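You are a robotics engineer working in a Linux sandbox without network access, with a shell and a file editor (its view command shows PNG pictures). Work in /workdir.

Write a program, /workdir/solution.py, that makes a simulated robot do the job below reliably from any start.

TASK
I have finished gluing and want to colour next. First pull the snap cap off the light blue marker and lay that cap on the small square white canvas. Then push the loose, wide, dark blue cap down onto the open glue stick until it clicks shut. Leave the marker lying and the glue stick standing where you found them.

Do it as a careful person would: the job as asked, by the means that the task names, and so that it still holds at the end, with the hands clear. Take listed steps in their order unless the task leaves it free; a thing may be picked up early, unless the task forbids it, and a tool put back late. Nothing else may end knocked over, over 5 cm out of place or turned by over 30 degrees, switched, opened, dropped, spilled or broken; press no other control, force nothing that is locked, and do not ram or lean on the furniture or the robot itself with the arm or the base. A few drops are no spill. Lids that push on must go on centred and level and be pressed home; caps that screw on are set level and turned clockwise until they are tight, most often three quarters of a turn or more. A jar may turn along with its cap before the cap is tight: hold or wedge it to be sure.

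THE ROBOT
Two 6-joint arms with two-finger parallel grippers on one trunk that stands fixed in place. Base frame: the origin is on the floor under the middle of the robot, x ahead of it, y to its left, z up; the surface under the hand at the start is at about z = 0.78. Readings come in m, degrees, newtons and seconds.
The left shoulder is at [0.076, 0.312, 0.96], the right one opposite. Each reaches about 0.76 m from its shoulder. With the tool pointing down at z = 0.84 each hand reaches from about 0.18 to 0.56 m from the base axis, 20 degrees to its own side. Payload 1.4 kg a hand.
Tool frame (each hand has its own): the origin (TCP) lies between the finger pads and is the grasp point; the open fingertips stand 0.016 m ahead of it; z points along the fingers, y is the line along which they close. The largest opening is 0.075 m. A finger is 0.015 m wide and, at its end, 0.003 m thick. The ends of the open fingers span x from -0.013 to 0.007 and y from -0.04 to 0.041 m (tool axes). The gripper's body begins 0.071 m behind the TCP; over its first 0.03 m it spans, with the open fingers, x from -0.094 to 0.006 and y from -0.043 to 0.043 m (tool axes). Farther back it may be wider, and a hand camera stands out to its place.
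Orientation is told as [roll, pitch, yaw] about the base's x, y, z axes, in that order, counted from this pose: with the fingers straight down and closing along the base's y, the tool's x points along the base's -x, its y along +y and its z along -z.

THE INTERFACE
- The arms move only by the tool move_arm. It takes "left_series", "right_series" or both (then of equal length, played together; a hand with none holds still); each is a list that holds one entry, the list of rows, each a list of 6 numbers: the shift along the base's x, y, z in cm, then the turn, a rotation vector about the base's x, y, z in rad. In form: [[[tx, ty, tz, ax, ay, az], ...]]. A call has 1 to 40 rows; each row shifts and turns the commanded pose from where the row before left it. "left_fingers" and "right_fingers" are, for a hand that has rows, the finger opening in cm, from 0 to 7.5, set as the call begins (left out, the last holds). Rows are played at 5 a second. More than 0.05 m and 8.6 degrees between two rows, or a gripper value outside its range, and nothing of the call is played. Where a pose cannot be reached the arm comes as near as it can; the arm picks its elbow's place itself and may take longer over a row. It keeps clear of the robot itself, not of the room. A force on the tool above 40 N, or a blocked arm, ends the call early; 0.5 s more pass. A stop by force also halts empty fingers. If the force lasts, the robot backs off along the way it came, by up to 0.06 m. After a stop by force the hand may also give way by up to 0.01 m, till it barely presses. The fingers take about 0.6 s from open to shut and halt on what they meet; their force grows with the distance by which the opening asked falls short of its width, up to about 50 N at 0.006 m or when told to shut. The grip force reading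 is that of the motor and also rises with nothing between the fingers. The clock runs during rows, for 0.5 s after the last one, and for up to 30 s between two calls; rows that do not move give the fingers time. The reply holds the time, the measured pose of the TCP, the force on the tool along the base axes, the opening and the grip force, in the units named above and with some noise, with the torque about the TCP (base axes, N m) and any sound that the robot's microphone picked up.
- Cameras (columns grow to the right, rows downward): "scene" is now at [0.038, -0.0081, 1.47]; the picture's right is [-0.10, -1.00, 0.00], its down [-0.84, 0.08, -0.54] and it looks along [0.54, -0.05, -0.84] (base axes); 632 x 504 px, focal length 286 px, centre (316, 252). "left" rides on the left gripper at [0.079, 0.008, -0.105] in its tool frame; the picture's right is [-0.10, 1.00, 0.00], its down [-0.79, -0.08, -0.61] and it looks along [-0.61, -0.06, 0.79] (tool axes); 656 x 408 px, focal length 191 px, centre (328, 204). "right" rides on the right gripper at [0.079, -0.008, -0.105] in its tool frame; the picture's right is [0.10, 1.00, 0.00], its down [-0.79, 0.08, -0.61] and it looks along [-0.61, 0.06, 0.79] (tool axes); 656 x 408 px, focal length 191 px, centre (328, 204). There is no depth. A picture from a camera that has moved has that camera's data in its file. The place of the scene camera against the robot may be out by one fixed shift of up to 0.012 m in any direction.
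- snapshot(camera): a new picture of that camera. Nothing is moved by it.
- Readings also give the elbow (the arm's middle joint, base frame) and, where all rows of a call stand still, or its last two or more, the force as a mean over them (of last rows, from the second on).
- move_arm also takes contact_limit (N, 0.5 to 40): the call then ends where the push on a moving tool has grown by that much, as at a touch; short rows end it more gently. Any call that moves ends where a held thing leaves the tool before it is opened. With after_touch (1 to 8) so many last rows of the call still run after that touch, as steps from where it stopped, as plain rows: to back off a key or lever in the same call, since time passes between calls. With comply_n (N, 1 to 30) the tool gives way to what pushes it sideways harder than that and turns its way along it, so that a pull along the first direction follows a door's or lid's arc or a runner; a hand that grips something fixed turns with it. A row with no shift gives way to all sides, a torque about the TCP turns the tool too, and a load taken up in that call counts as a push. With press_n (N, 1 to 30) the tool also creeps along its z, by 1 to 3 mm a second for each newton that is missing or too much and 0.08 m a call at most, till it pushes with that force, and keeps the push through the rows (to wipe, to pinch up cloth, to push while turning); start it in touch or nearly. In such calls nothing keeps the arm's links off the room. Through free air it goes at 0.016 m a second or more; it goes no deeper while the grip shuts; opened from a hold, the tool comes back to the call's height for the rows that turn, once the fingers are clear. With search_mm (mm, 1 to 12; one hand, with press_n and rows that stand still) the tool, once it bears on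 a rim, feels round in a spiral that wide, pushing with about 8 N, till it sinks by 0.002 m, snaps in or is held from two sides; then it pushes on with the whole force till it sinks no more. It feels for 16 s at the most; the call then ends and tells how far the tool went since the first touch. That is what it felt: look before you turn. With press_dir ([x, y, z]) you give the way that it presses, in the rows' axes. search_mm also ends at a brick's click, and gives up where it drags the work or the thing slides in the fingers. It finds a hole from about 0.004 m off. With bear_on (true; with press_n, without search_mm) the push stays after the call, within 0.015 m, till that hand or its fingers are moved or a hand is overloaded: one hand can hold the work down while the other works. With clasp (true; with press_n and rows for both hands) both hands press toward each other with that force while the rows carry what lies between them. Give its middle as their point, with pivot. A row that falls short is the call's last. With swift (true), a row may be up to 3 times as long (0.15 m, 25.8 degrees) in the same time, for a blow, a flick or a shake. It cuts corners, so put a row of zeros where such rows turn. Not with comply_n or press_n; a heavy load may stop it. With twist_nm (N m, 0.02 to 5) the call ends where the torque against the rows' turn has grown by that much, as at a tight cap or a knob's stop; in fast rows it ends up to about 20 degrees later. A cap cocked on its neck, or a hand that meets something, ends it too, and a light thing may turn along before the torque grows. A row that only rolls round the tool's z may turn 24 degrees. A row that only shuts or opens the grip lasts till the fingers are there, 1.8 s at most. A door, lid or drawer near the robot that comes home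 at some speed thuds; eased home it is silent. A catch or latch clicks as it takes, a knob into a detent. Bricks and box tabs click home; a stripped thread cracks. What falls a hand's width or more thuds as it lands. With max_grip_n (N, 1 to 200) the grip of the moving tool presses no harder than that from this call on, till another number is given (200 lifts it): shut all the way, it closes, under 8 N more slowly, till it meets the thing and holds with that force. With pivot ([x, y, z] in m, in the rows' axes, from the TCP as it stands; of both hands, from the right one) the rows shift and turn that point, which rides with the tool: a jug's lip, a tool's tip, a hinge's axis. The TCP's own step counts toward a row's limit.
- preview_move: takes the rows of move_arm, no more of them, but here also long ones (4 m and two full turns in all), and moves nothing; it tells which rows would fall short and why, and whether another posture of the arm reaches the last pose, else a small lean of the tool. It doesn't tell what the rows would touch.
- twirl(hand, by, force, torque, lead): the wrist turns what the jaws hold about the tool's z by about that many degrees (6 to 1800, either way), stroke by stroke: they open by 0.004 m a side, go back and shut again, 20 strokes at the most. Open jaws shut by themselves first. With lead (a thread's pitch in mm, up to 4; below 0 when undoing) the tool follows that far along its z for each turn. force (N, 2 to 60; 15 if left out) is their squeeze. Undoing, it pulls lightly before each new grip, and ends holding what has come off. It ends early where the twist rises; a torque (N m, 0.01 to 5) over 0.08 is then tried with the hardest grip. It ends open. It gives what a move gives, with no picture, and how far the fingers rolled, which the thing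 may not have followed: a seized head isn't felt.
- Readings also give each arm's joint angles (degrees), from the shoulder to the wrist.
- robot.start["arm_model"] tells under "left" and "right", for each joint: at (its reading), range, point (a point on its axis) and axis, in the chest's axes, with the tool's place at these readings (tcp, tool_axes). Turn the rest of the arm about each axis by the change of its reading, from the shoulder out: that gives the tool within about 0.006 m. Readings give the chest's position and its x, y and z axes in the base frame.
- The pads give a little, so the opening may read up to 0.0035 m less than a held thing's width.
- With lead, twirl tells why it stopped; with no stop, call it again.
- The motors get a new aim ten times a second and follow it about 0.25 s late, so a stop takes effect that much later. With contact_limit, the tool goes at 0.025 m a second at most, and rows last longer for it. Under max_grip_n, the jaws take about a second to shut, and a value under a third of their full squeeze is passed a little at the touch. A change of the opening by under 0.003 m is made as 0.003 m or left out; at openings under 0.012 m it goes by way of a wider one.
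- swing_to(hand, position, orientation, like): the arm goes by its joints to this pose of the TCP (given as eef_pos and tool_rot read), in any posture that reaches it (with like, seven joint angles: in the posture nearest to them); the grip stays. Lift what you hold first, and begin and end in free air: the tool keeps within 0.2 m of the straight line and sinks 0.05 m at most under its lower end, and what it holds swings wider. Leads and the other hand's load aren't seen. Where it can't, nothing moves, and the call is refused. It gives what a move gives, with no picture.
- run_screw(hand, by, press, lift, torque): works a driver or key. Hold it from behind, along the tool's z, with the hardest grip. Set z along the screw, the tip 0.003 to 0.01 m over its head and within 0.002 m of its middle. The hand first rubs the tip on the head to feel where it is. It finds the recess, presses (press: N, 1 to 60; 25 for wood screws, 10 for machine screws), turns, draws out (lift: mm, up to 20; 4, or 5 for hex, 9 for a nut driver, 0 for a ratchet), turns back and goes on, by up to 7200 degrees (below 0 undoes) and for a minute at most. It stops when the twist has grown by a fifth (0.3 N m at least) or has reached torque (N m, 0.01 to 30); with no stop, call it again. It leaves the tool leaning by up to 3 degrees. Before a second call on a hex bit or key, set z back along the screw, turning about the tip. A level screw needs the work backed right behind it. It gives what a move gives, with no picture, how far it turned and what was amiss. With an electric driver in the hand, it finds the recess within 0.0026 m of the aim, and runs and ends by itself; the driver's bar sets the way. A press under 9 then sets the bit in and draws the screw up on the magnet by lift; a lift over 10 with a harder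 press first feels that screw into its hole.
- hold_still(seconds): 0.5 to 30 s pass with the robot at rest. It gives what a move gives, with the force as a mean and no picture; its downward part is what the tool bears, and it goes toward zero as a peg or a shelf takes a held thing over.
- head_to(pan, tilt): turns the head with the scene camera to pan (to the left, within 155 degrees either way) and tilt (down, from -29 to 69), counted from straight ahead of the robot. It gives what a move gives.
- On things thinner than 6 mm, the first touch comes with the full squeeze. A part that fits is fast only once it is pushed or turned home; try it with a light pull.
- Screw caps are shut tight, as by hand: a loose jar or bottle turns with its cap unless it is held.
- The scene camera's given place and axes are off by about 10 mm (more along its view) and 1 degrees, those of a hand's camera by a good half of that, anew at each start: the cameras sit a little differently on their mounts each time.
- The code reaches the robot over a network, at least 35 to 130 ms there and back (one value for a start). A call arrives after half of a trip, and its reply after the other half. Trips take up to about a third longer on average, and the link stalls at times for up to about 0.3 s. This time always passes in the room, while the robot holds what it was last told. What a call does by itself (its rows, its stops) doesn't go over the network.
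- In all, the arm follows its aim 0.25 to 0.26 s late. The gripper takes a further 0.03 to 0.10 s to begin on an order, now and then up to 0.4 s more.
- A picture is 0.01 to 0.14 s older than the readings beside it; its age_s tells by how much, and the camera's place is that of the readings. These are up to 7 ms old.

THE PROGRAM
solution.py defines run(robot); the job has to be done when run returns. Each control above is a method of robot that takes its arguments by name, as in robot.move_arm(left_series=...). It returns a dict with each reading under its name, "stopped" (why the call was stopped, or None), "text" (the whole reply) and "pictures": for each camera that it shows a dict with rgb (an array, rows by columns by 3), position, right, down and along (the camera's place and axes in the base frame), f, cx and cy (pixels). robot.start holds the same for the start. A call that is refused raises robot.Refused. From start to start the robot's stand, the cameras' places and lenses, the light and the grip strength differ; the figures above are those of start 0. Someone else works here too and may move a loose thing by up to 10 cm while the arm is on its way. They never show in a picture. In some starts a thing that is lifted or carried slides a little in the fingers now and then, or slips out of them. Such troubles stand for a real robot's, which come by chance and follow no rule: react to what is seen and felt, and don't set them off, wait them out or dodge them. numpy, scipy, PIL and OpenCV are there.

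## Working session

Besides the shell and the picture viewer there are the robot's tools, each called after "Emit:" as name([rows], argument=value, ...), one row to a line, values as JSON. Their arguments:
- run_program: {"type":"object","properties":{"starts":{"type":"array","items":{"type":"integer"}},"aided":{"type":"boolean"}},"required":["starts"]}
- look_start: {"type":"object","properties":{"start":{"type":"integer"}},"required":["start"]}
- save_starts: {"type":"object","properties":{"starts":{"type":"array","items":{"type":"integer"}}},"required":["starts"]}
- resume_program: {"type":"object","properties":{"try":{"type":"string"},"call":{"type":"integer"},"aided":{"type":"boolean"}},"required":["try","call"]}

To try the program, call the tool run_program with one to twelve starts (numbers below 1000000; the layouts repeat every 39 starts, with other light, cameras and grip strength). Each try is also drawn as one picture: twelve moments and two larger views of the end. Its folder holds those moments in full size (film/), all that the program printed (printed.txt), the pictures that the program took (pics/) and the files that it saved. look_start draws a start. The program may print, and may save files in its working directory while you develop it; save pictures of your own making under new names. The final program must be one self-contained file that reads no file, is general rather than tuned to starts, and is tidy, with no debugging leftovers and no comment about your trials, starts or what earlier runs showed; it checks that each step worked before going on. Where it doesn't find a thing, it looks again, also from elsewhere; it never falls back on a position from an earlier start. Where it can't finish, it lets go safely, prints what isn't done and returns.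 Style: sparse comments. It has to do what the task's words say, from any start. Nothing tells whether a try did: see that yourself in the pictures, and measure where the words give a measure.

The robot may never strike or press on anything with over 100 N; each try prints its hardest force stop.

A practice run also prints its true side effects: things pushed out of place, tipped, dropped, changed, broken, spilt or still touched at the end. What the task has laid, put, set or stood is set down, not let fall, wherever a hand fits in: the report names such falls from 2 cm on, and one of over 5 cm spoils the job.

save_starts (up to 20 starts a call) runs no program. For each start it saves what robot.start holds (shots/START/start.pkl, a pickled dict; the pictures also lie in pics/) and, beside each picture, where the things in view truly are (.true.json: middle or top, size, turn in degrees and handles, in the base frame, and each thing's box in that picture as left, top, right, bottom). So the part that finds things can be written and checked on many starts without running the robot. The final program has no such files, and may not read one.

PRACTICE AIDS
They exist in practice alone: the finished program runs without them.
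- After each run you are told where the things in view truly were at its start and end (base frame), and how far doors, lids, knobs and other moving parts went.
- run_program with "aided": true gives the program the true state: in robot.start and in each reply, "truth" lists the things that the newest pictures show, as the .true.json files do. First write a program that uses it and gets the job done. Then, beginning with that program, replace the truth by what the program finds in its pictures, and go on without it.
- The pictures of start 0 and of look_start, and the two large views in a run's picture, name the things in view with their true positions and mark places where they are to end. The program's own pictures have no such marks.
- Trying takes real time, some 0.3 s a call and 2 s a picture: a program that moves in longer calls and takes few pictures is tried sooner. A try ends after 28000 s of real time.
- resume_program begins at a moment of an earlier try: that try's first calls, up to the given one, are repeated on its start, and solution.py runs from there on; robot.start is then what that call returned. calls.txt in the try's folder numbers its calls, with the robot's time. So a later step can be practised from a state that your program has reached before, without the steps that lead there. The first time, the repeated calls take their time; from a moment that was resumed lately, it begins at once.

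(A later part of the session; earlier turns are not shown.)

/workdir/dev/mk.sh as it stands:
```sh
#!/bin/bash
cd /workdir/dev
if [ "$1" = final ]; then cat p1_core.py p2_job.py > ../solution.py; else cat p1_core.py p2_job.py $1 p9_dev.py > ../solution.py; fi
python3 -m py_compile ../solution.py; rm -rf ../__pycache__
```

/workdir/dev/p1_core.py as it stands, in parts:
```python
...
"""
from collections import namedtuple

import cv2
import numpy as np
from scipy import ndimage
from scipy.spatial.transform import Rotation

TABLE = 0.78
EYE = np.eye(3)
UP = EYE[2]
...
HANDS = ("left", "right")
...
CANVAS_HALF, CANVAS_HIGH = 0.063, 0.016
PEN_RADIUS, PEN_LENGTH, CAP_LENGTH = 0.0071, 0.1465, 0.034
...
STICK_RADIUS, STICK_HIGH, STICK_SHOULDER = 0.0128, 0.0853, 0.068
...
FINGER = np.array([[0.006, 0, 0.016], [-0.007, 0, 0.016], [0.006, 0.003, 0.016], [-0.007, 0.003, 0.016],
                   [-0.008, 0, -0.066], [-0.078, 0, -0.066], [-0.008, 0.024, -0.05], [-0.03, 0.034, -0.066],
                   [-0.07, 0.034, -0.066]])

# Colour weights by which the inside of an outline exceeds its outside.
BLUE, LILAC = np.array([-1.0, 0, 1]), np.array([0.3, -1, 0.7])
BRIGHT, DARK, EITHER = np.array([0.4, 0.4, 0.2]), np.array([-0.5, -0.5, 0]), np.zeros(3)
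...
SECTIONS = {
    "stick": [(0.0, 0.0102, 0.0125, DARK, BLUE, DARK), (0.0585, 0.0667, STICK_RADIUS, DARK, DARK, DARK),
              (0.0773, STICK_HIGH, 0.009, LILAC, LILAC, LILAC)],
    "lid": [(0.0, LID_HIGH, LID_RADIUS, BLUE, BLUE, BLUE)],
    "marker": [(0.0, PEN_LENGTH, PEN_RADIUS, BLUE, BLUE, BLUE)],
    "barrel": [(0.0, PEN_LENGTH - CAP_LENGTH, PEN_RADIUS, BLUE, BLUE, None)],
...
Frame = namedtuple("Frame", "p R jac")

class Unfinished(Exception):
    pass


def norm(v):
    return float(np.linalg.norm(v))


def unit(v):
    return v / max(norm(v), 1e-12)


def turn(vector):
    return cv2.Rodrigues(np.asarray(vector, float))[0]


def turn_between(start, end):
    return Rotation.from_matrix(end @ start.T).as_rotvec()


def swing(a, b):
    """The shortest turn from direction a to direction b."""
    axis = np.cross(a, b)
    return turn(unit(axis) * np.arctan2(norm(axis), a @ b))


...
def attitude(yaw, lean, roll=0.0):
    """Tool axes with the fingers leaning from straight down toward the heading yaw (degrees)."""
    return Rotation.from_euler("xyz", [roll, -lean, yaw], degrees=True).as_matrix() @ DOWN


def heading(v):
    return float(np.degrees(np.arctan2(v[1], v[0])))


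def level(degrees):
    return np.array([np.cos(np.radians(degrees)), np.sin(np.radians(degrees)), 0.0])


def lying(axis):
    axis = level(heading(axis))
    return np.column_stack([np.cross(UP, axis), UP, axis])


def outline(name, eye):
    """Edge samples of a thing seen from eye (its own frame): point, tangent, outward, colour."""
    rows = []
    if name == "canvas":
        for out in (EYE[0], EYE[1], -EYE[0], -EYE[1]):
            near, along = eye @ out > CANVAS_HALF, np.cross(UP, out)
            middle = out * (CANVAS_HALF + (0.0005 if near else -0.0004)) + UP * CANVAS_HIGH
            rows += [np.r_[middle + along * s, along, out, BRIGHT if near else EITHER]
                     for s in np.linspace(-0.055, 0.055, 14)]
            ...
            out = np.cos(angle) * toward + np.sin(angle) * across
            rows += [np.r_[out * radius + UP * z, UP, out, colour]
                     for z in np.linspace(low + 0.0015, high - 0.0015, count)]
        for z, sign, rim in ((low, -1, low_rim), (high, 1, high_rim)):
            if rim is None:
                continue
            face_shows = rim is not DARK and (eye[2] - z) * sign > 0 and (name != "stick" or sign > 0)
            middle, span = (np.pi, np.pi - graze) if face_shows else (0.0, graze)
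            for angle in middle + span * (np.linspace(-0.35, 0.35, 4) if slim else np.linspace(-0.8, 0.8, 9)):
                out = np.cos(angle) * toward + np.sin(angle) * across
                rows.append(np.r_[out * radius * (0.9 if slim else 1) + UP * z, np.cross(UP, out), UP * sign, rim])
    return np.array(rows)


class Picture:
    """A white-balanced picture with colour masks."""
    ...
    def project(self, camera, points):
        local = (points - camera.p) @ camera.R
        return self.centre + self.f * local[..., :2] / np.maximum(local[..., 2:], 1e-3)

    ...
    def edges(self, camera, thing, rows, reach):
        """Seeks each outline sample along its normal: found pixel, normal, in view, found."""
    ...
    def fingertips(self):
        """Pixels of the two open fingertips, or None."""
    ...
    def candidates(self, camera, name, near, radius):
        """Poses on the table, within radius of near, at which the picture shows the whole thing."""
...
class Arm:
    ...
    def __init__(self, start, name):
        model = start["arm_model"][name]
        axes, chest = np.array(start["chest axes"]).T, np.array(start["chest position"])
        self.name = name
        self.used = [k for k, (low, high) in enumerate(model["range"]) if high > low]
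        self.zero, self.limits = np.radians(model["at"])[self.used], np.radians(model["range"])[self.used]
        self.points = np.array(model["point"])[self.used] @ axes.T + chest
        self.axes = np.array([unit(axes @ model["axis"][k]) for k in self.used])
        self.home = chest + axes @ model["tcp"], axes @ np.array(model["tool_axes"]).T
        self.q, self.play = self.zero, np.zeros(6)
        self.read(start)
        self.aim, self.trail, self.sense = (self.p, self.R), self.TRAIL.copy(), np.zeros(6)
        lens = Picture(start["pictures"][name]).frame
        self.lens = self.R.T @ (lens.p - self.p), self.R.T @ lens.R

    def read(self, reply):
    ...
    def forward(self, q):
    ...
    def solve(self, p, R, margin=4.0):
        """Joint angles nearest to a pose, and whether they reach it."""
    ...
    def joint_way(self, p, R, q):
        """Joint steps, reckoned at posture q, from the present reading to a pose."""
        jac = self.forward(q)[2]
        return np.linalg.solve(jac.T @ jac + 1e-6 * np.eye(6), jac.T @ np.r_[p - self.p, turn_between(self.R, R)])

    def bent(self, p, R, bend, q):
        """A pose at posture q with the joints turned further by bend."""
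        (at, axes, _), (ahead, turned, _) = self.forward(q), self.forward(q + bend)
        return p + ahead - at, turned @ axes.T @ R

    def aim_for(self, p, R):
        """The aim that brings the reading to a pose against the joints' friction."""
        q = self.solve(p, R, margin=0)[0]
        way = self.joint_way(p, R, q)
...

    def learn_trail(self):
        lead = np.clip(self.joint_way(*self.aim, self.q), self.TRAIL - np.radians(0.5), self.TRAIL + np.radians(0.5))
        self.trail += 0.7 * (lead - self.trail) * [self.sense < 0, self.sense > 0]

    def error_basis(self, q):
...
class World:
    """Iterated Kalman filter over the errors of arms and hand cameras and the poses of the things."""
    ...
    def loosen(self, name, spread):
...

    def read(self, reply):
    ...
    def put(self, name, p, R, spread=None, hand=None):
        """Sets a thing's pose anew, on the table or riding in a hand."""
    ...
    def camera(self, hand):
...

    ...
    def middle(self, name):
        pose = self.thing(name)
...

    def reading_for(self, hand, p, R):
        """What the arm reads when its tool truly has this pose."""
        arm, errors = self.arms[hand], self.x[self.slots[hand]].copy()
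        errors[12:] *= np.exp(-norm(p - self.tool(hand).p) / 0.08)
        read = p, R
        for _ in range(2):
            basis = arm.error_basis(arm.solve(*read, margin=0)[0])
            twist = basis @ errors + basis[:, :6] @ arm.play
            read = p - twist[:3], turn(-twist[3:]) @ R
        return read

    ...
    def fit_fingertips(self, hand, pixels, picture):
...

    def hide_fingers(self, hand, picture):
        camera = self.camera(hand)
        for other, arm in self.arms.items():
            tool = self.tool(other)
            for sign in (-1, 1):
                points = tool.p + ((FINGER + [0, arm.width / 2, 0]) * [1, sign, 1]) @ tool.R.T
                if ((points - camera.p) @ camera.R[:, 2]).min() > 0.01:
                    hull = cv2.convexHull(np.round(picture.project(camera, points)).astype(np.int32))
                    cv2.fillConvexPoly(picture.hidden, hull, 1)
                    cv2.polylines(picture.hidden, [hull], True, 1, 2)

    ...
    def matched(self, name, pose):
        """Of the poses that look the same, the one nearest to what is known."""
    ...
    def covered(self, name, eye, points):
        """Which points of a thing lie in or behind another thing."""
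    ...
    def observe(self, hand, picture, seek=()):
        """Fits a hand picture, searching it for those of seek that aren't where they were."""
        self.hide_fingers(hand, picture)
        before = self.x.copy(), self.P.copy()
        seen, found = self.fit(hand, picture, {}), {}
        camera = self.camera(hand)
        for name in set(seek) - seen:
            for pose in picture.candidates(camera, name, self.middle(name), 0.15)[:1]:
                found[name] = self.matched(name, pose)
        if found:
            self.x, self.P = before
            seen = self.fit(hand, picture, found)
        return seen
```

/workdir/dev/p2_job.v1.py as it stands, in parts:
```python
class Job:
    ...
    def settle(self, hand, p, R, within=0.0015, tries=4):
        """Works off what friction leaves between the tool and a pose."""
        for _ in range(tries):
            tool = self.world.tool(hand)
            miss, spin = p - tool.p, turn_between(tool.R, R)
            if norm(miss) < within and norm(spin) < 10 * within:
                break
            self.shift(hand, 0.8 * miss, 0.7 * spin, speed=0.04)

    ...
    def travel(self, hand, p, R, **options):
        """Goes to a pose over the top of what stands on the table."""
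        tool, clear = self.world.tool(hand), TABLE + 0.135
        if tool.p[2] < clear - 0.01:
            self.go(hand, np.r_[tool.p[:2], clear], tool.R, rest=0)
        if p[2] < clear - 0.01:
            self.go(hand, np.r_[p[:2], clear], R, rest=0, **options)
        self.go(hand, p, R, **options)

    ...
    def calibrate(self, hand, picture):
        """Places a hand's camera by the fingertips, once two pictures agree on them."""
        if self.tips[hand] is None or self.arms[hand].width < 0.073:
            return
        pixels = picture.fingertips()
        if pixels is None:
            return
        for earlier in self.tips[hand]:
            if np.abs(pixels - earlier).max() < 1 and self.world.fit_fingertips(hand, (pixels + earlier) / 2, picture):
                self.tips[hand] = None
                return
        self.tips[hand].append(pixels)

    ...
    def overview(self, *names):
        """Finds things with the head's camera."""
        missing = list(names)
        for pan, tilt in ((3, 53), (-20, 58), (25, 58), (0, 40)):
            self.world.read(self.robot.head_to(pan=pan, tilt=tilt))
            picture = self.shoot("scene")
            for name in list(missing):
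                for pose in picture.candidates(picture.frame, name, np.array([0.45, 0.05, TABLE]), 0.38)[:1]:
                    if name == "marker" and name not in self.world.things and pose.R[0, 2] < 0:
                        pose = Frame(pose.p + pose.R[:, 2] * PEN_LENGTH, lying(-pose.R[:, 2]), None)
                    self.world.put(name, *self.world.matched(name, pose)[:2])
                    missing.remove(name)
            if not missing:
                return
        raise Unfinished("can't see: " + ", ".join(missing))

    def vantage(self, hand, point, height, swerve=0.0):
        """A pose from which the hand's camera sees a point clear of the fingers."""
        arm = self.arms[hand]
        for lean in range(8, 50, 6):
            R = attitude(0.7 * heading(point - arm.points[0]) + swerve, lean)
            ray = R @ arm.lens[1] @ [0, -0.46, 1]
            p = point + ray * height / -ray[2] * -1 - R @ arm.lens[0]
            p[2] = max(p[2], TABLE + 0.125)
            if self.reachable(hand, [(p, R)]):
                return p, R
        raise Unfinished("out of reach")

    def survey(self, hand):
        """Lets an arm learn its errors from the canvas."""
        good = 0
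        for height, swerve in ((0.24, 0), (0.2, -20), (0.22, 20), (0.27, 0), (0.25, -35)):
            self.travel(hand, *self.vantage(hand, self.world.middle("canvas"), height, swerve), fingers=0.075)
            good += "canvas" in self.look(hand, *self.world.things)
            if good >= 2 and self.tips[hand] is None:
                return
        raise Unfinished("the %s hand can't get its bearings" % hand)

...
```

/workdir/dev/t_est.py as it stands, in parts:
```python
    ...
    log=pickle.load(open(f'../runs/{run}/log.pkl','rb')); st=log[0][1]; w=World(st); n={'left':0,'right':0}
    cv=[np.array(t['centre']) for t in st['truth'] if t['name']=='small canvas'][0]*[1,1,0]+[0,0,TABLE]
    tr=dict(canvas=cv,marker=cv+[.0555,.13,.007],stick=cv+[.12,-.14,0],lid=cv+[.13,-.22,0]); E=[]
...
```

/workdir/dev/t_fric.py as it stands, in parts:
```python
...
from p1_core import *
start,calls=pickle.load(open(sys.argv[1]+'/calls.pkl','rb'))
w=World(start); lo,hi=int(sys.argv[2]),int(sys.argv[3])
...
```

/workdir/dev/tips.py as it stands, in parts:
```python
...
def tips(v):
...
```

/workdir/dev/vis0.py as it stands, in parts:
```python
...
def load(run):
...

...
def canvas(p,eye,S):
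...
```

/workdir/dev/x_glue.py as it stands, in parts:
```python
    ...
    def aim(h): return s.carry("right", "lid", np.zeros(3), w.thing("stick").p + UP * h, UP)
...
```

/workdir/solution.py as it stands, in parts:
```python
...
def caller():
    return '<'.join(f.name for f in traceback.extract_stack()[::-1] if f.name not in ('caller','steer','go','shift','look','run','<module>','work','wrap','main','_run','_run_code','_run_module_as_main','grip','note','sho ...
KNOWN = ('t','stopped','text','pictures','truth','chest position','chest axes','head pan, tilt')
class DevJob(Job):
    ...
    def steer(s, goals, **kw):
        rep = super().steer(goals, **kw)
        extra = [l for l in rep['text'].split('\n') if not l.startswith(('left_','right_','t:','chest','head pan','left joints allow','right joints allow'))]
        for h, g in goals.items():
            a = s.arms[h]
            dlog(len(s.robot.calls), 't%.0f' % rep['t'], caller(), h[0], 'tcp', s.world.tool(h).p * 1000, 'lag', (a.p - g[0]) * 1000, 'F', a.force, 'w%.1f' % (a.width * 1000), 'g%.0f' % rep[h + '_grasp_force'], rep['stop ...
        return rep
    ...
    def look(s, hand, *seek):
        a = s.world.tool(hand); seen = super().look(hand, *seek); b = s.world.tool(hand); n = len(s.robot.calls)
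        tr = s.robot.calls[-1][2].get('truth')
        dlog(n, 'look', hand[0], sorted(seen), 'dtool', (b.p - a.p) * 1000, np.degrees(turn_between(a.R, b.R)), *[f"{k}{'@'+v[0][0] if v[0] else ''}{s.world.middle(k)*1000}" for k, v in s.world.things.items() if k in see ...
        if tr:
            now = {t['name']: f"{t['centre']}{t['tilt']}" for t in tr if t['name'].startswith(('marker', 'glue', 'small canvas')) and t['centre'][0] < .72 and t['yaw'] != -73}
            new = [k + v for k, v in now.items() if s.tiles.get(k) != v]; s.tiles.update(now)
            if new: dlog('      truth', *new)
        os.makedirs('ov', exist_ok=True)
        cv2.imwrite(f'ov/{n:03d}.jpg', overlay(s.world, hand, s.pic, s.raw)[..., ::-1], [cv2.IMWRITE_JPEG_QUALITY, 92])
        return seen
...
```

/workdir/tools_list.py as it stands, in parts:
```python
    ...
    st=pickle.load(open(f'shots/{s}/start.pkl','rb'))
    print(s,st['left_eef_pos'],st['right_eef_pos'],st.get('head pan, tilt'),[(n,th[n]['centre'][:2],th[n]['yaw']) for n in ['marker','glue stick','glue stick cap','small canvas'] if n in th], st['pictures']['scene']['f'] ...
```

View /workdir/view/a.png

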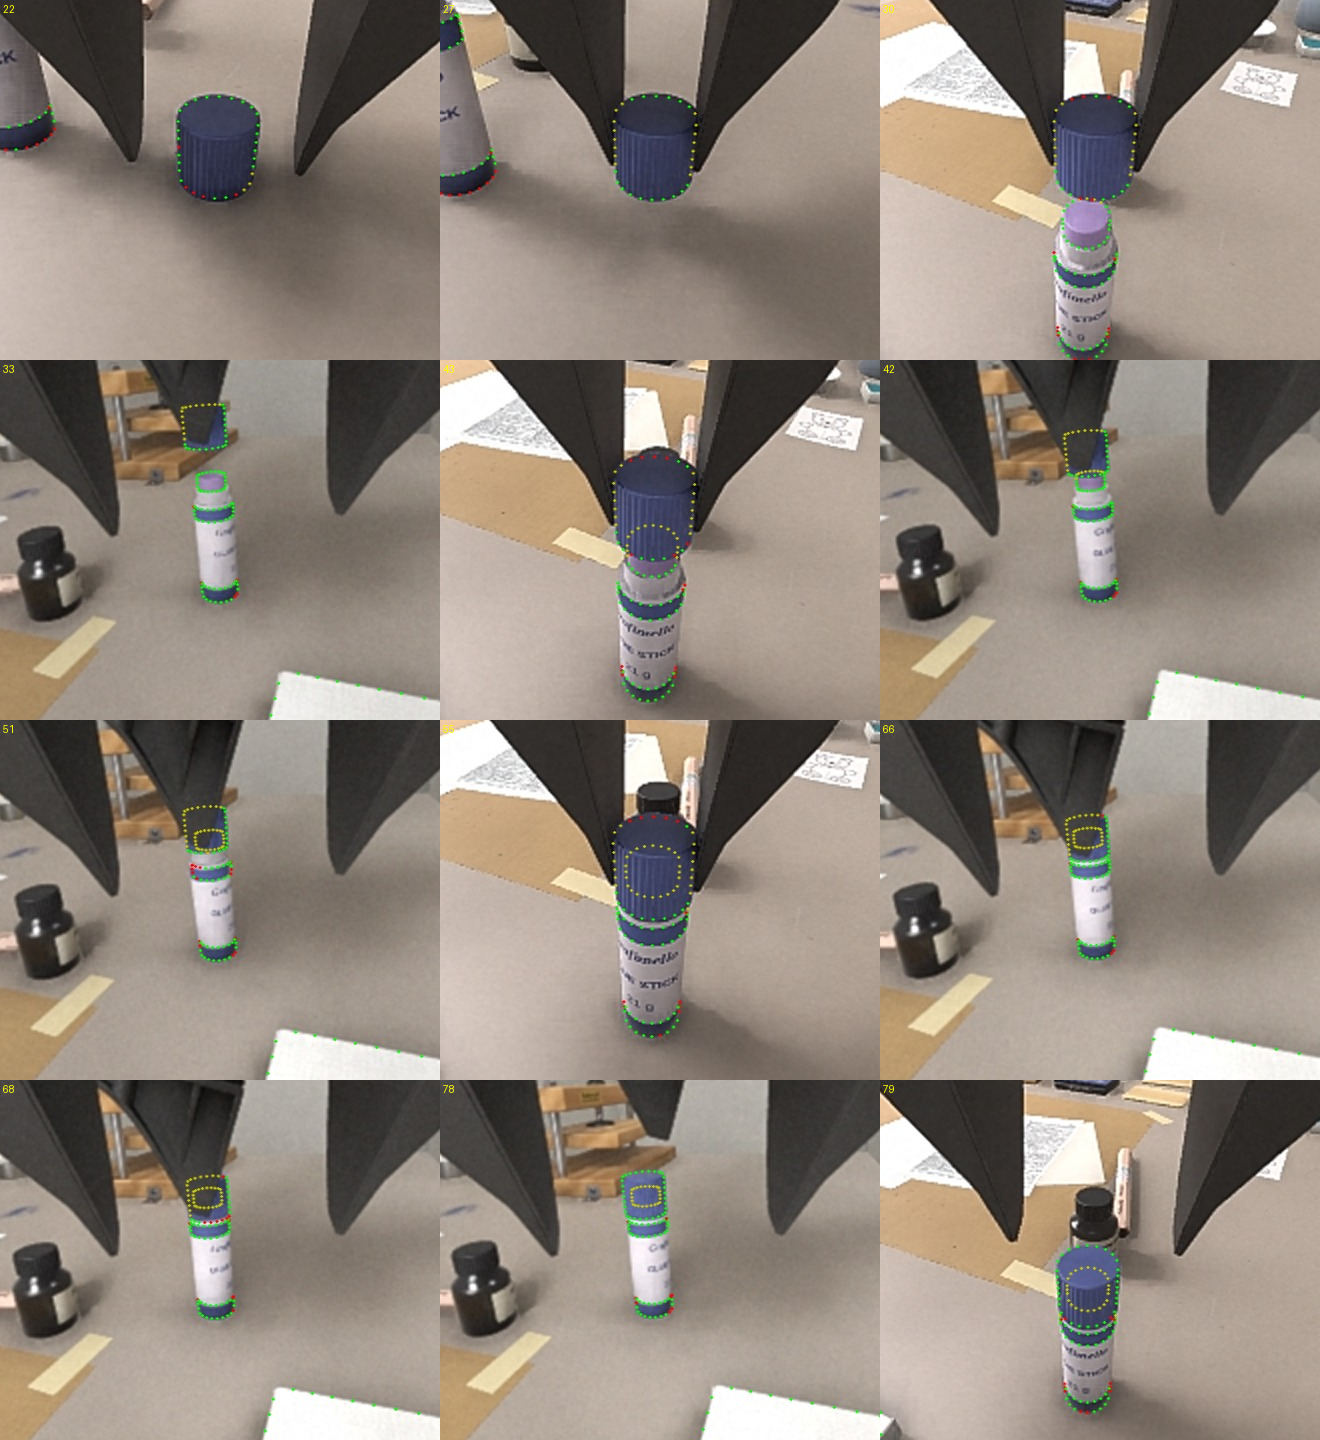

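```bash
cd /workdir
python3 - <<'E'
s=open('dev/p1_core.py').read()
s=s.replace('''from collections import namedtuple
''','''from collections import namedtuple
from itertools import product
''')
s=s.replace('''from scipy.spatial.transform''','''from scipy.spatial import cKDTree
from scipy.spatial.transform''')
s=s.replace('''                   [-0.07, 0.034, -0.066]])
''','''                   [-0.07, 0.034, -0.066]])
PALM = np.array(list(product((-0.094, 0.02), (-0.05, 0.05), (-0.071, -0.16))))
LENS = np.array(list(product((0.06, 0.098), (-0.028, 0.028), (-0.087, -0.13))))
''')
s=s.replace('''class Unfinished(Exception):
    pass
''','''class Setback(Exception):
    """A step didn't work."""
''')
s=s.replace('''def outline(name, eye):''','''def fingers(width):
    return [(FINGER + [0, width / 2, 0]) * [1, sign, 1] for sign in (-1, 1)]


def hand_points(p, R, width):
    """Points all over a hand at a pose."""
    shares = np.linspace(0, 1, 9)[:, None, None]
    points = []
    for part in fingers(width) + [PALM, LENS]:
        first, second = np.triu_indices(len(part), 1)
        points.append((part[first] * shares + part[second] * (1 - shares)).reshape(-1, 3))
    return p + np.vstack(points) @ R.T


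def outline(name, eye):''')
s=s.replace("np.linspace(-0.8, 0.8, 9))","np.linspace(-0.8, 0.8, 14 if name == \"lid\" else 9))")
s=s.replace('''            for sign in (-1, 1):
                points = tool.p + ((FINGER + [0, arm.width / 2, 0]) * [1, sign, 1]) @ tool.R.T
''','''            for finger in fingers(arm.width):
                points = tool.p + finger @ tool.R.T
''')
s=s.replace('''        lead = np.clip(self.joint_way(*self.aim, self.q), self.TRAIL - np.radians(0.5), self.TRAIL + np.radians(0.5))
        self.trail += 0.7 * (lead - self.trail) * [self.sense < 0, self.sense > 0]
''','''        lead, span = self.joint_way(*self.aim, self.q), np.radians(0.4)
        moved = np.array([self.sense < 0, self.sense > 0])
        self.trail += 0.5 * moved * (np.clip(lead, self.TRAIL - span, self.TRAIL + span) - self.trail)
        # More than friction explains means that the aim isn't where it was reckoned to be.
        plausible = np.clip(lead, self.TRAIL[0] - 2 * span, self.TRAIL[1] + 2 * span)
        if (plausible != lead).any():
            self.aim = self.bent(self.p, self.R, plausible, self.q)
''')
s=s.replace('''    def reading_for(self''','''    def load(self, hand):
        return next((name for name, entry in self.things.items() if entry[0] == hand), None)

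    def hand_over(self, name, spread, hand=None):
        self.put(name, *self.thing(name)[:2], spread, hand)

    def gap(self, points, skip=()):
        """How far points stay from the things on the table."""
        gaps = [1.0]
        for name in set(self.things) - set(skip):
            thing = self.thing(name)
            if self.things[name][0]:
                continue
            if name == "canvas":
                local = (points - thing.p) @ thing.R
                beside = np.abs(local[:, :2]).max(1) - CANVAS_HALF
                gaps.append(beside[local[:, 2] < CANVAS_HIGH - 0.003].min(initial=1))
                continue
            radius, axis = SECTIONS[name][0][2], thing.R[:, 2] * SECTIONS[name][-1][1]
            away = (points - thing.p)[:, :2]
            along = np.clip(away @ axis[:2] / max(axis[:2] @ axis[:2], 1e-9), 0, 1)
            beside = np.linalg.norm(away - np.outer(along, axis[:2]), axis=1) - radius
            top = thing.p[2] + max(axis[2], 0) + radius * norm(unit(axis)[:2])
            gaps.append(np.maximum(beside, points[:, 2] - top).min())
        return min(gaps)

    def reading_for(self''')
s=s.replace('''        for name in set(seek) - seen:
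''','''        for name in set(seek) - seen:
            if self.things[name][0]:
                continue
''')
open('dev/p1_core.py','w').write(s)
E
cat > dev/p2_job.py <<'E'


class Hands:
    """Moving, looking, taking and setting down."""

    CLEAR = TABLE + 0.135
    HELD = np.array([0.002, 0.002, 0.002, 0.03, 0.03, 1e-3])

    def __init__(self, robot):
        self.robot = robot
        self.world = World(robot.start)
        self.arms = self.world.arms
        self.tips = {hand: [] for hand in HANDS}
        self.lost = set()
        self.heard = ""
        for hand in HANDS:
            self.calibrate(hand, Picture(robot.start["pictures"][hand]))

    def steer(self, goals, speed=0.15, rest=1, opening=None, **options):
        """Leads the arms' aims to their goals, easing in and out."""
        ways = {hand: np.r_[p - self.arms[hand].aim[0], turn_between(self.arms[hand].aim[1], R)]
                for hand, (p, R) in goals.items()}
        length = max(max(norm(way[:3]), 0.25 * norm(way[3:])) for way in ways.values())
        count = int(np.clip(np.ceil(7.5 * length / speed), 1, 40 - rest))
        shares = np.diff(1 - np.cos(np.linspace(0, np.pi, count + 1))) / 2
        for hand, way in ways.items():
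            rows = np.outer(np.r_[shares, np.zeros(rest)], way * [100, 100, 100, 1, 1, 1])
            options[hand + "_series"] = [rows.tolist()]
            if opening is not None:
                options[hand + "_fingers"] = 100 * opening
        reply = self.robot.move_arm(**options)
        self.world.read(reply)
        self.heard += "".join(line for line in reply["text"].splitlines() if line.startswith("heard"))
        for hand, goal in goals.items():
            arm = self.arms[hand]
            arm.aim = (arm.p, arm.R) if reply["stopped"] else goal
        self.check_holds()
        if reply["stopped"]:
            raise Setback("a move was stopped: %s" % reply["stopped"])

    def check_holds(self):
        for hand in HANDS:
            name = self.world.load(hand)
            if name and self.arms[hand].width < SECTIONS[name][0][2]:
                self.world.hand_over(name, None)
                self.lost.add(name)
                raise Setback("the %s slipped out" % name)

    def go(self, hand, p, R, free=True, **options):
        arm = self.arms[hand]
        self.steer({hand: arm.aim_for(*self.world.reading_for(hand, p, R))}, **options)
        if free:
            arm.learn_trail()

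    def settle(self, hand, p, R, within=0.0015):
        """Works off what friction leaves between the tool and a pose."""
        for _ in range(4):
            if norm((p - self.world.tool(hand).p) * [1, 1, 0.7]) < within:
                break
            self.go(hand, p, R, speed=0.02)

    def grip(self, hand, width, **options):
        self.steer({hand: self.arms[hand].aim}, opening=width, rest=6 if width == 0 else 3, **options)

    def rise(self, hand, z, **options):
        tool = self.world.tool(hand)
        if tool.p[2] < z - 0.008:
            self.go(hand, np.r_[tool.p[:2], z], tool.R, **options)

    def travel(self, hand, p, R, **options):
        """Goes to a pose over the top of what stands on the table."""
        self.rise(hand, self.CLEAR, rest=0)
        if p[2] < self.CLEAR - 0.01:
            self.go(hand, np.r_[p[:2], self.CLEAR], R, rest=0, **options)
        self.go(hand, p, R, **options)

    def park(self, *hands):
        places = {hand: np.array([0.23, 0.36 if hand == "left" else -0.34, 0.99]) for hand in hands}
        away = [hand for hand in hands if norm(self.arms[hand].p - places[hand]) > 0.03 and not self.world.load(hand)]
        for hand in away:
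            self.rise(hand, self.CLEAR, rest=0, speed=0.1)
        if away:
            self.steer({hand: (places[hand], attitude(0, 10)) for hand in away}, opening=0.075)

    def reachable(self, hand, poses):
        return all(self.arms[hand].solve(*self.world.reading_for(hand, p, R))[1] for p, R in poses)

    def room(self, hand, p, R, width, skip=()):
        """How far a hand at a pose stays from the things on the table and from the other hand."""
        points, other = hand_points(p, R, width), HANDS[hand == "left"]
        neighbour = cKDTree(hand_points(*self.world.tool(other)[:2], self.arms[other].width))
        return min(self.world.gap(points, skip), neighbour.query(points, distance_upper_bound=0.05)[0].min() - 0.01)

    @staticmethod
    def roomiest(options, what):
        """Of (room, choice) in order of preference, the first with ample room, else the best."""
        best = (0.002, None)
        for option in options:
            best = max(best, option, key=lambda entry: entry[0])
            if best[0] > 0.012:
                break
        if best[1] is None:
            raise Setback("no room or reach to " + what)
        return best[1]

    def shoot(self, camera):
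        return Picture(self.robot.snapshot(camera=camera)["pictures"][camera])

    def calibrate(self, hand, picture):
        """Places a hand's camera by the fingertips, once two pictures agree on them."""
        if self.tips[hand] is None or self.arms[hand].width < 0.073:
            return
        pixels = picture.fingertips()
        if pixels is None:
            return
        for earlier in self.tips[hand]:
            if np.abs(pixels - earlier).max() < 1 and self.world.fit_fingertips(hand, (pixels + earlier) / 2, picture):
                self.tips[hand] = None
                return
        self.tips[hand].append(pixels)

    def look(self, hand, *seek):
        picture = self.shoot(hand)
        self.calibrate(hand, picture)
        seen = self.world.observe(hand, picture, seek)
        self.lost -= seen
        return seen

    def overview(self, *names):
        """Finds things with the head's camera."""
        missing = list(names)
        for pan, tilt in ((3, 53), (-20, 58), (25, 58), (0, 40)):
            self.world.read(self.robot.head_to(pan=pan, tilt=tilt))
            picture = self.shoot("scene")
            for name in list(missing):
                near = self.world.middle(name) if name in self.world.things else np.array([0.45, 0.05, TABLE])
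                for pose in picture.candidates(picture.frame, name, np.r_[near[:2], TABLE], 0.38)[:1]:
                    if name == "marker" and name not in self.world.things and pose.R[0, 2] < 0:
                        pose = Frame(pose.p + pose.R[:, 2] * PEN_LENGTH, lying(-pose.R[:, 2]), None)
                    self.world.put(name, *self.world.matched(name, pose)[:2])
                    self.lost.discard(name)
                    missing.remove(name)
            if not missing:
                return
        raise Setback("can't see the " + ", ".join(missing))

    def vantage(self, hand, point, height, swerve=0.0):
        """A pose from which the hand's camera sees a point clear of the fingers."""
        arm = self.arms[hand]
        for lean in range(8, 50, 6):
            R = attitude(0.7 * heading(point - arm.points[0]) + swerve, lean)
            ray = R @ arm.lens[1] @ [0, -0.46, 1]
            p = point + ray * height / ray[2] - R @ arm.lens[0]
            p[2] = max(p[2], self.CLEAR - 0.01)
            if self.reachable(hand, [(p, R)]):
                return p, R
        raise Setback("no view within reach")

    def survey(self, hand):
        """Lets an arm learn its errors from the canvas."""
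        good = 0
        for height, swerve in ((0.24, 0), (0.2, -20), (0.22, 20), (0.27, 0), (0.25, -35)):
            self.travel(hand, *self.vantage(hand, self.world.middle("canvas"), height, swerve), opening=0.075)
            good += "canvas" in self.look(hand, *self.world.things)
            if good >= 2 and self.tips[hand] is None:
                return
        raise Setback("the %s hand can't get its bearings" % hand)

    def pinch(self, name, station, yaw, lean):
        """Tool pose that holds a thing station along its axis, the fingertips just above its underside."""
        thing, R = self.world.thing(name), attitude(yaw, lean)
        sag = 0.016 * -R[2, 2] + 0.006 * abs(R[2, 0])
        point = thing.p + thing.R[:, 2] * station
        drop = station - 0.004 if name == "lid" else 0.0058
        return point - R[:, 2] * (sag - drop) / -R[2, 2], R

    def approach(self, hand, name, pose, opening):
        """Brings the open fingers round a thing, checking at each stage that it is still there."""
        for rise in (0.085, 0.03, 0.008, 0):
            p, R = pose()
            if rise > 0.05:
                self.travel(hand, p + UP * rise, R, opening=opening)
            else:
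                self.go(hand, p + UP * rise, R, speed=0.05)
            if rise == 0:
                self.settle(hand, p, R)
            if name not in self.look(hand, name) and rise > 0:
                self.lost.add(name)
                raise Setback("the %s isn't where it was" % name)
            if norm(pose()[0] - p) > (0.02 if rise > 0.05 else 0.006):
                return False
        return True

    def take(self, hand, name, plan):
        """Grips a thing; plan gives the grasp: a function for its pose, and the opening."""
        for _ in range(4):
            if self.approach(hand, name, *plan()):
                break
        else:
            raise Setback("the %s keeps moving" % name)
        self.close_on(hand, name)
        self.world.hand_over(name, self.HELD, hand)

    def close_on(self, hand, name):
        self.grip(hand, 0, max_grip_n=30 if name == "lid" else 200)
        if abs(self.arms[hand].width + 0.0005 - 2 * SECTIONS[name][0][2]) > 0.004:
            raise Setback("the fingers missed the " + name)

    def carry(self, hand, name, station, point, axis):
        """Tool pose that brings a held thing's station to point and its own z along axis."""
        tool, thing = self.world.tool(hand), self.world.thing(name)
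        spin = turn(UP * np.radians(heading(axis) - heading(thing.R[:, 2]))) if abs(axis[2]) < 0.5 else EYE
        spin = swing(spin @ thing.R[:, 2], axis) @ spin
        return point + spin @ (tool.p - thing.p - thing.R[:, 2] * station), spin @ tool.R

    def check_load(self, hand):
        """Sees how a held thing now sits in the fingers."""
        name = self.world.load(hand)
        self.world.loosen(name, self.HELD)
        return name in self.look(hand)

    def release(self, hand):
        name = self.world.load(hand)
        self.world.hand_over(name, 2 * self.HELD)
        self.grip(hand, 2 * SECTIONS[name][0][2] + 0.024)

    def lay(self, hand, name, point, axis):
        """Sets a held rod down with its middle at point, then looks at it."""
        half = SECTIONS[name][0][1] / 2
        self.go(hand, *self.carry(hand, name, half, np.r_[point[:2], TABLE + 0.04], axis), speed=0.1)
        self.check_load(hand)
        self.go(hand, *self.carry(hand, name, half, point + UP * 0.008, axis), speed=0.04)
        self.check_load(hand)
        self.go(hand, *self.carry(hand, name, half, point - UP * 0.005, axis), speed=0.02, free=False)
        self.release(hand)
        self.rise(hand, self.world.tool(hand).p[2] + 0.06, speed=0.06)
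        if name not in self.look(hand, name):
            self.lost.add(name)
            raise Setback("can't see the %s where it was laid" % name)


class Job(Hands):
    def __init__(self, robot):
        super().__init__(robot)
        self.home = None

    def get_bearings(self):
        self.park(*HANDS)
        self.overview("canvas", "marker", "stick", "lid")
        self.survey("right")
        self.park("right")
        self.survey("left")

    def rod_grasp(self, hand, name, station, turns=(0,), leans=(28, 34, 22), skip=()):
        def options():
            for width, extra, lean in product((0.046, 0.03), turns, leans):
                def pose(extra=extra, lean=lean):
                    return self.pinch(name, station, heading(self.world.thing(name).R[:, 2]) + extra, lean)
                p, R = pose()
                if self.reachable(hand, [(p, R), (p + UP * 0.085, R)]):
                    yield self.room(hand, p, R, width, (name, *skip)), (pose, width)
        return self.roomiest(options(), "take the " + name)

    def uncap(self):
        world = self.world
        if not world.load("left"):
            self.take("left", "marker", lambda: self.rod_grasp("left", "marker", 0.022))
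            self.home = self.home or world.thing("marker")
        self.rise("left", TABLE + 0.05, speed=0.06)
        self.check_load("left")
        station = PEN_LENGTH - 0.016
        spot = world.middle("canvas") + UP * (CANVAS_HIGH + PEN_RADIUS + 0.016)
        self.go("left", *self.carry("left", "marker", station, spot, level(-90)), speed=0.1)
        self.check_load("left")
        while not self.approach("right", "marker", *self.rod_grasp("right", "marker", station, (180,))):
            pass
        self.close_on("right", "marker")
        axis = level(heading(world.thing("marker").R[:, 2]))
        before = norm(self.arms["right"].p - self.arms["left"].p)
        for stretch in (0.028, 0.012, 0.012, 0.012, 0.012, 0.012):
            self.steer({hand: (self.arms[hand].aim[0] + axis * stretch * sign, self.arms[hand].aim[1])
                        for hand, sign in zip(HANDS, (-1, 1))}, speed=0.03)
            if self.arms["right"].width < PEN_RADIUS:
                raise Setback("the fingers slid off the cap")
            if norm(self.arms["right"].p - self.arms["left"].p) > before + 0.04:
                break
        else:
            raise Setback("the cap doesn't come off")
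        world.things["barrel"] = world.things.pop("marker")
        world.hand_over("barrel", self.HELD, "left")
        tool = world.tool("right")
        axis = level(heading(tool.R[:, 2]) + 180)
        world.put("cap", tool.p + tool.R[:, 2] * 0.013 - axis * (CAP_LENGTH - 0.016), lying(axis), self.HELD, "right")

    def lay_cap(self):
        self.look("right", "canvas")
        spot = self.world.middle("canvas") + UP * (CANVAS_HIGH + PEN_RADIUS)
        self.lay("right", "cap", spot, level(heading(self.world.thing("cap").R[:, 2])))
        self.park("right")

    def return_barrel(self):
        axis = level(heading(self.home.R[:, 2]))
        spot = np.r_[self.home.p[:2], TABLE + PEN_RADIUS] + axis * (PEN_LENGTH - CAP_LENGTH) / 2
        self.lay("left", "barrel", spot, axis)
        self.park("left")

    def lid_grasp(self):
        world, shoulder = self.world, self.arms["right"].points[0]
        stick = world.thing("stick").p

        def options():
            for lean in range(0, 42, 3):
                R = attitude(heading(stick - shoulder), lean)
                if self.reachable("right", [(stick + UP * z - R[:, 2] * 0.006, R) for z in (0.08, 0.125)]):
                    break
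            for width, more, swerve in product((0.055, 0.04), (0, 6, 12), (0, 25, -25, 50, -50, 75, -75)):
                def pose(lean=lean + more, yaw=heading(world.middle("lid") - shoulder) + swerve):
                    return self.pinch("lid", 0.016, yaw, lean)
                p, R = pose()
                if lean + more < 42 and self.reachable("right", [(p, R), (p + UP * 0.11, R)]):
                    yield self.room("right", p, R, width, ("lid",)), (pose, width)
        return self.roomiest(options(), "take the lid")

    def over_stick(self, height):
        """Tool pose that holds the lid's rim level at that height on the stick's axis."""
        stick = self.world.thing("stick").p
        p, R = self.carry("right", "lid", 0, stick + UP * height, UP)
        spin = turn(UP * np.radians(heading(stick - self.arms["right"].points[0]) + 90 - heading(R[:, 1])))
        return stick + spin @ (p - stick), spin @ R

    def lid_offset(self):
        return self.world.thing("lid").p - self.world.thing("stick").p

    def press(self):
        """Pushes straight down till the lid clicks, aiming so that the soft joints' give cancels."""
        arm = self.arms["right"]
        p, R = self.world.reading_for("right", *self.over_stick(self.lid_offset()[2]))
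        lead = arm.joint_way(*arm.aim, arm.q)

        def push(force):
            p[2] = arm.p[2]
            lead[:] += 0.5 * arm.joint_way(p, R, arm.q)
            give = arm.forward(arm.q)[2][2] * force / arm.STIFFNESS
            self.steer({"right": arm.bent(p, R, lead - give, arm.q)}, speed=0.03)

        for force in (3, 6, 9, 12, 15, 18, 22, 26, 30):
            push(force)
            if self.clicked():
                break
        for share in (0.6, 0.3, 0):
            push(force * share)

    def clicked(self):
        return "snap" in self.heard or "click" in self.heard

    def close_stick(self):
        world = self.world
        if not world.load("right"):
            self.take("right", "lid", self.lid_grasp)
        self.rise("right", TABLE + 0.04, speed=0.05)
        self.check_load("right")
        self.rise("right", TABLE + STICK_HIGH + 0.04, speed=0.08)
        self.go("right", *self.over_stick(STICK_HIGH + 0.018), speed=0.08)
        world.loosen("lid", self.HELD)
        self.look("right", "stick")
        stick = world.thing("stick").p
        yaw = heading(stick - self.arms["right"].points[0]) - 90
        self.travel("left", stick + UP * 0.115 - level(yaw) * 0.115, attitude(yaw, 35))
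        self.look("left", "stick")
        self.go("right", *self.over_stick(STICK_HIGH + 0.007), speed=0.02)
        for _ in range(5):
            self.look("right")
            self.look("left")
            if norm(self.lid_offset()[:2]) < 0.0012:
                break
            self.settle("right", *self.over_stick(STICK_HIGH + 0.005), within=0.001)
        self.heard = ""
        self.go("right", *self.over_stick(0.080), speed=0.015)
        self.go("right", *self.over_stick(0.069), speed=0.015, free=False)
        self.look("left")
        self.press()
        self.release("right")
        tool = world.tool("right")
        self.go("right", tool.p - tool.R[:, 2] * 0.05, tool.R, speed=0.05)
        self.look("left")
        self.look("right")
        self.park("left")
        self.park("right")

    def work(self):
        self.get_bearings()
        self.uncap()
        self.lay_cap()
        self.return_barrel()
        self.close_stick()


def run(robot):
    Job(robot).work()
E
cat > dev/p9_dev.py <<'E'


# ---- dev only
import pickle, sys, traceback, os, time
np.set_printoptions(precision=1, suppress=True, linewidth=220, floatmode='fixed')
LOG = []
def dlog(*a): LOG.append(' '.join(str(x) for x in a))
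class Recorder:
    def __init__(s, robot):
        s._r = robot; s.start = robot.start; s.Refused = robot.Refused; s.calls = []; s.known = {}
    def __getattr__(s, name):
        def f(**kw):
            try: rep = getattr(s._r, name)(**kw)
            except s.Refused as e:
                s.calls.append((name, kw, ('refused', str(e)))); dlog(len(s.calls), name, 'REFUSED', e); raise
            s.calls.append((name, kw, rep)); return rep
        return f
SKIP = ('caller','steer','go','look','run','<module>','work','wrap','main','_run','_run_code','_run_module_as_main','shoot','<lambda>','persist')
def caller(): return '<'.join(f.name for f in traceback.extract_stack()[::-1] if f.name not in SKIP)[:30]
def truth(rec):
    tr = rec.calls[-1][2].get('truth')
    if tr:
        now = {t['name']: f"{t['centre']}t{t['tilt']}y{t['yaw']}" for t in tr if t['name'].startswith(('marker', 'glue', 'small canvas')) and t['centre'][0] < .72 and t['yaw'] != -73}
        new = [k + v for k, v in now.items() if rec.known.get(k) != v]; rec.known.update(now)
        if new: dlog('      truth', *new)
_init = Setback.__init__
def _said(s, *a): dlog('   !! SETBACK', *a); Exception.__init__(s, *a)
Setback.__init__ = _said
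class DevJob(Job):
    def steer(s, goals, **kw):
        n = len(s.robot.calls)
        try: super().steer(goals, **kw)
        finally:
            rep = s.robot.calls[-1][2]
            if len(s.robot.calls) > n and isinstance(rep, dict):
                extra = [l for l in rep['text'].split('\n') if not l.startswith(('left_','right_','t:','chest','head pan','left joints allow','right joints allow'))]
                for h, g in goals.items():
                    a = s.arms[h]
                    dlog(len(s.robot.calls), 't%.0f' % rep['t'], caller(), h[0], 'tcp', s.world.tool(h).p * 1000, 'lag', np.round((a.p - g[0]) * 1000).astype(int), 'Fz%.0f' % a.force[2], 'w%.1f' % (a.width * 1000), rep['stopped'] or '', *extra)
    def go(s, hand, p, R, **kw):
        super().go(hand, p, R, **kw); t = s.world.tool(hand)
        LOG[-1] += ' miss %s %.1f' % ((t.p - p) * 1000, np.degrees(norm(turn_between(R, t.R))))
    def shoot(s, cam):
        s.pic = super().shoot(cam); s.raw = s.robot.calls[-1][2]['pictures'][cam]['rgb']
        if cam == 'scene': dlog(len(s.robot.calls), 'scene'); truth(s.robot)
        return s.pic
    def look(s, hand, *seek, **kw):
        a = s.world.tool(hand); seen = super().look(hand, *seek, **kw); b = s.world.tool(hand); n = len(s.robot.calls)
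        dlog(n, 'look', hand[0], ','.join(sorted(seen)), 'dtool', (b.p - a.p) * 1000, '%.1f' % np.degrees(norm(turn_between(a.R, b.R))), *[f"{k}{'@'+v[0][0] if v[0] else ''}{s.world.middle(k)*1000}" for k, v in s.world.things.items() if k in seek[:1] or v[0]], *(['rel', s.lid_offset() * 1000] if 'lid' in s.world.things and norm(s.lid_offset()[:2]) < .02 else []))
        truth(s.robot)
        os.makedirs('ov', exist_ok=True)
        cv2.imwrite(f'ov/{n:03d}.jpg', overlay(s.world, hand, s.pic, s.raw)[..., ::-1], [cv2.IMWRITE_JPEG_QUALITY, 88])
        return seen
def overlay(w, hand, pic, raw, z=2):
    o = cv2.resize(raw, None, fx=z, fy=z, interpolation=cv2.INTER_CUBIC); cam = w.camera(hand)
    for n in w.things:
        b = w.thing(n); rows = outline(n, b.R.T @ (cam.p - b.p)); X = b.p + rows[:, :3] @ b.R.T; u = pic.project(cam, X)
        px, nn, iv, ok = pic.edges(cam, b, rows, 2); iv &= ~w.covered(n, cam.p, X); good = iv & ok & (np.abs(((u - px) * nn).sum(1)) < 1)
        for x, g, v in zip(u, good, iv):
            if np.abs(x).max() < 2000: cv2.circle(o, tuple(np.round((x * z + (z - 1) / 2) * 8).astype(int)), 7, (0, 255, 0) if g else (255, 0, 0) if v else (200, 200, 0), -1, cv2.LINE_AA, 3)
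    return np.ascontiguousarray(o[::-1, ::-1])
_run = run
def run(robot):
    global Job
    rec = Recorder(robot); Job = DevJob; t0 = time.process_time()
    try: _run(rec)
    except Exception:
        dlog(traceback.format_exc()); print(traceback.format_exc()[-200:])
        for cam in ('left', 'right', 'scene'): rec.snapshot(camera=cam); truth(rec)
    finally:
        dlog('cpu %.0f' % (time.process_time() - t0))
        open('log.txt', 'w').write('\n'.join(LOG) + '\n')
        if not os.environ.get('REPLAY'): pickle.dump((robot.start, rec.calls), open('calls.pkl', 'wb'))
E
bash dev/mk.sh; df -h /workdir | tail -1; du -sh runs/006_start3
```

```text
/dev/vda        252G  1.8G   80G   3% /
61M	runs/006_start3
```

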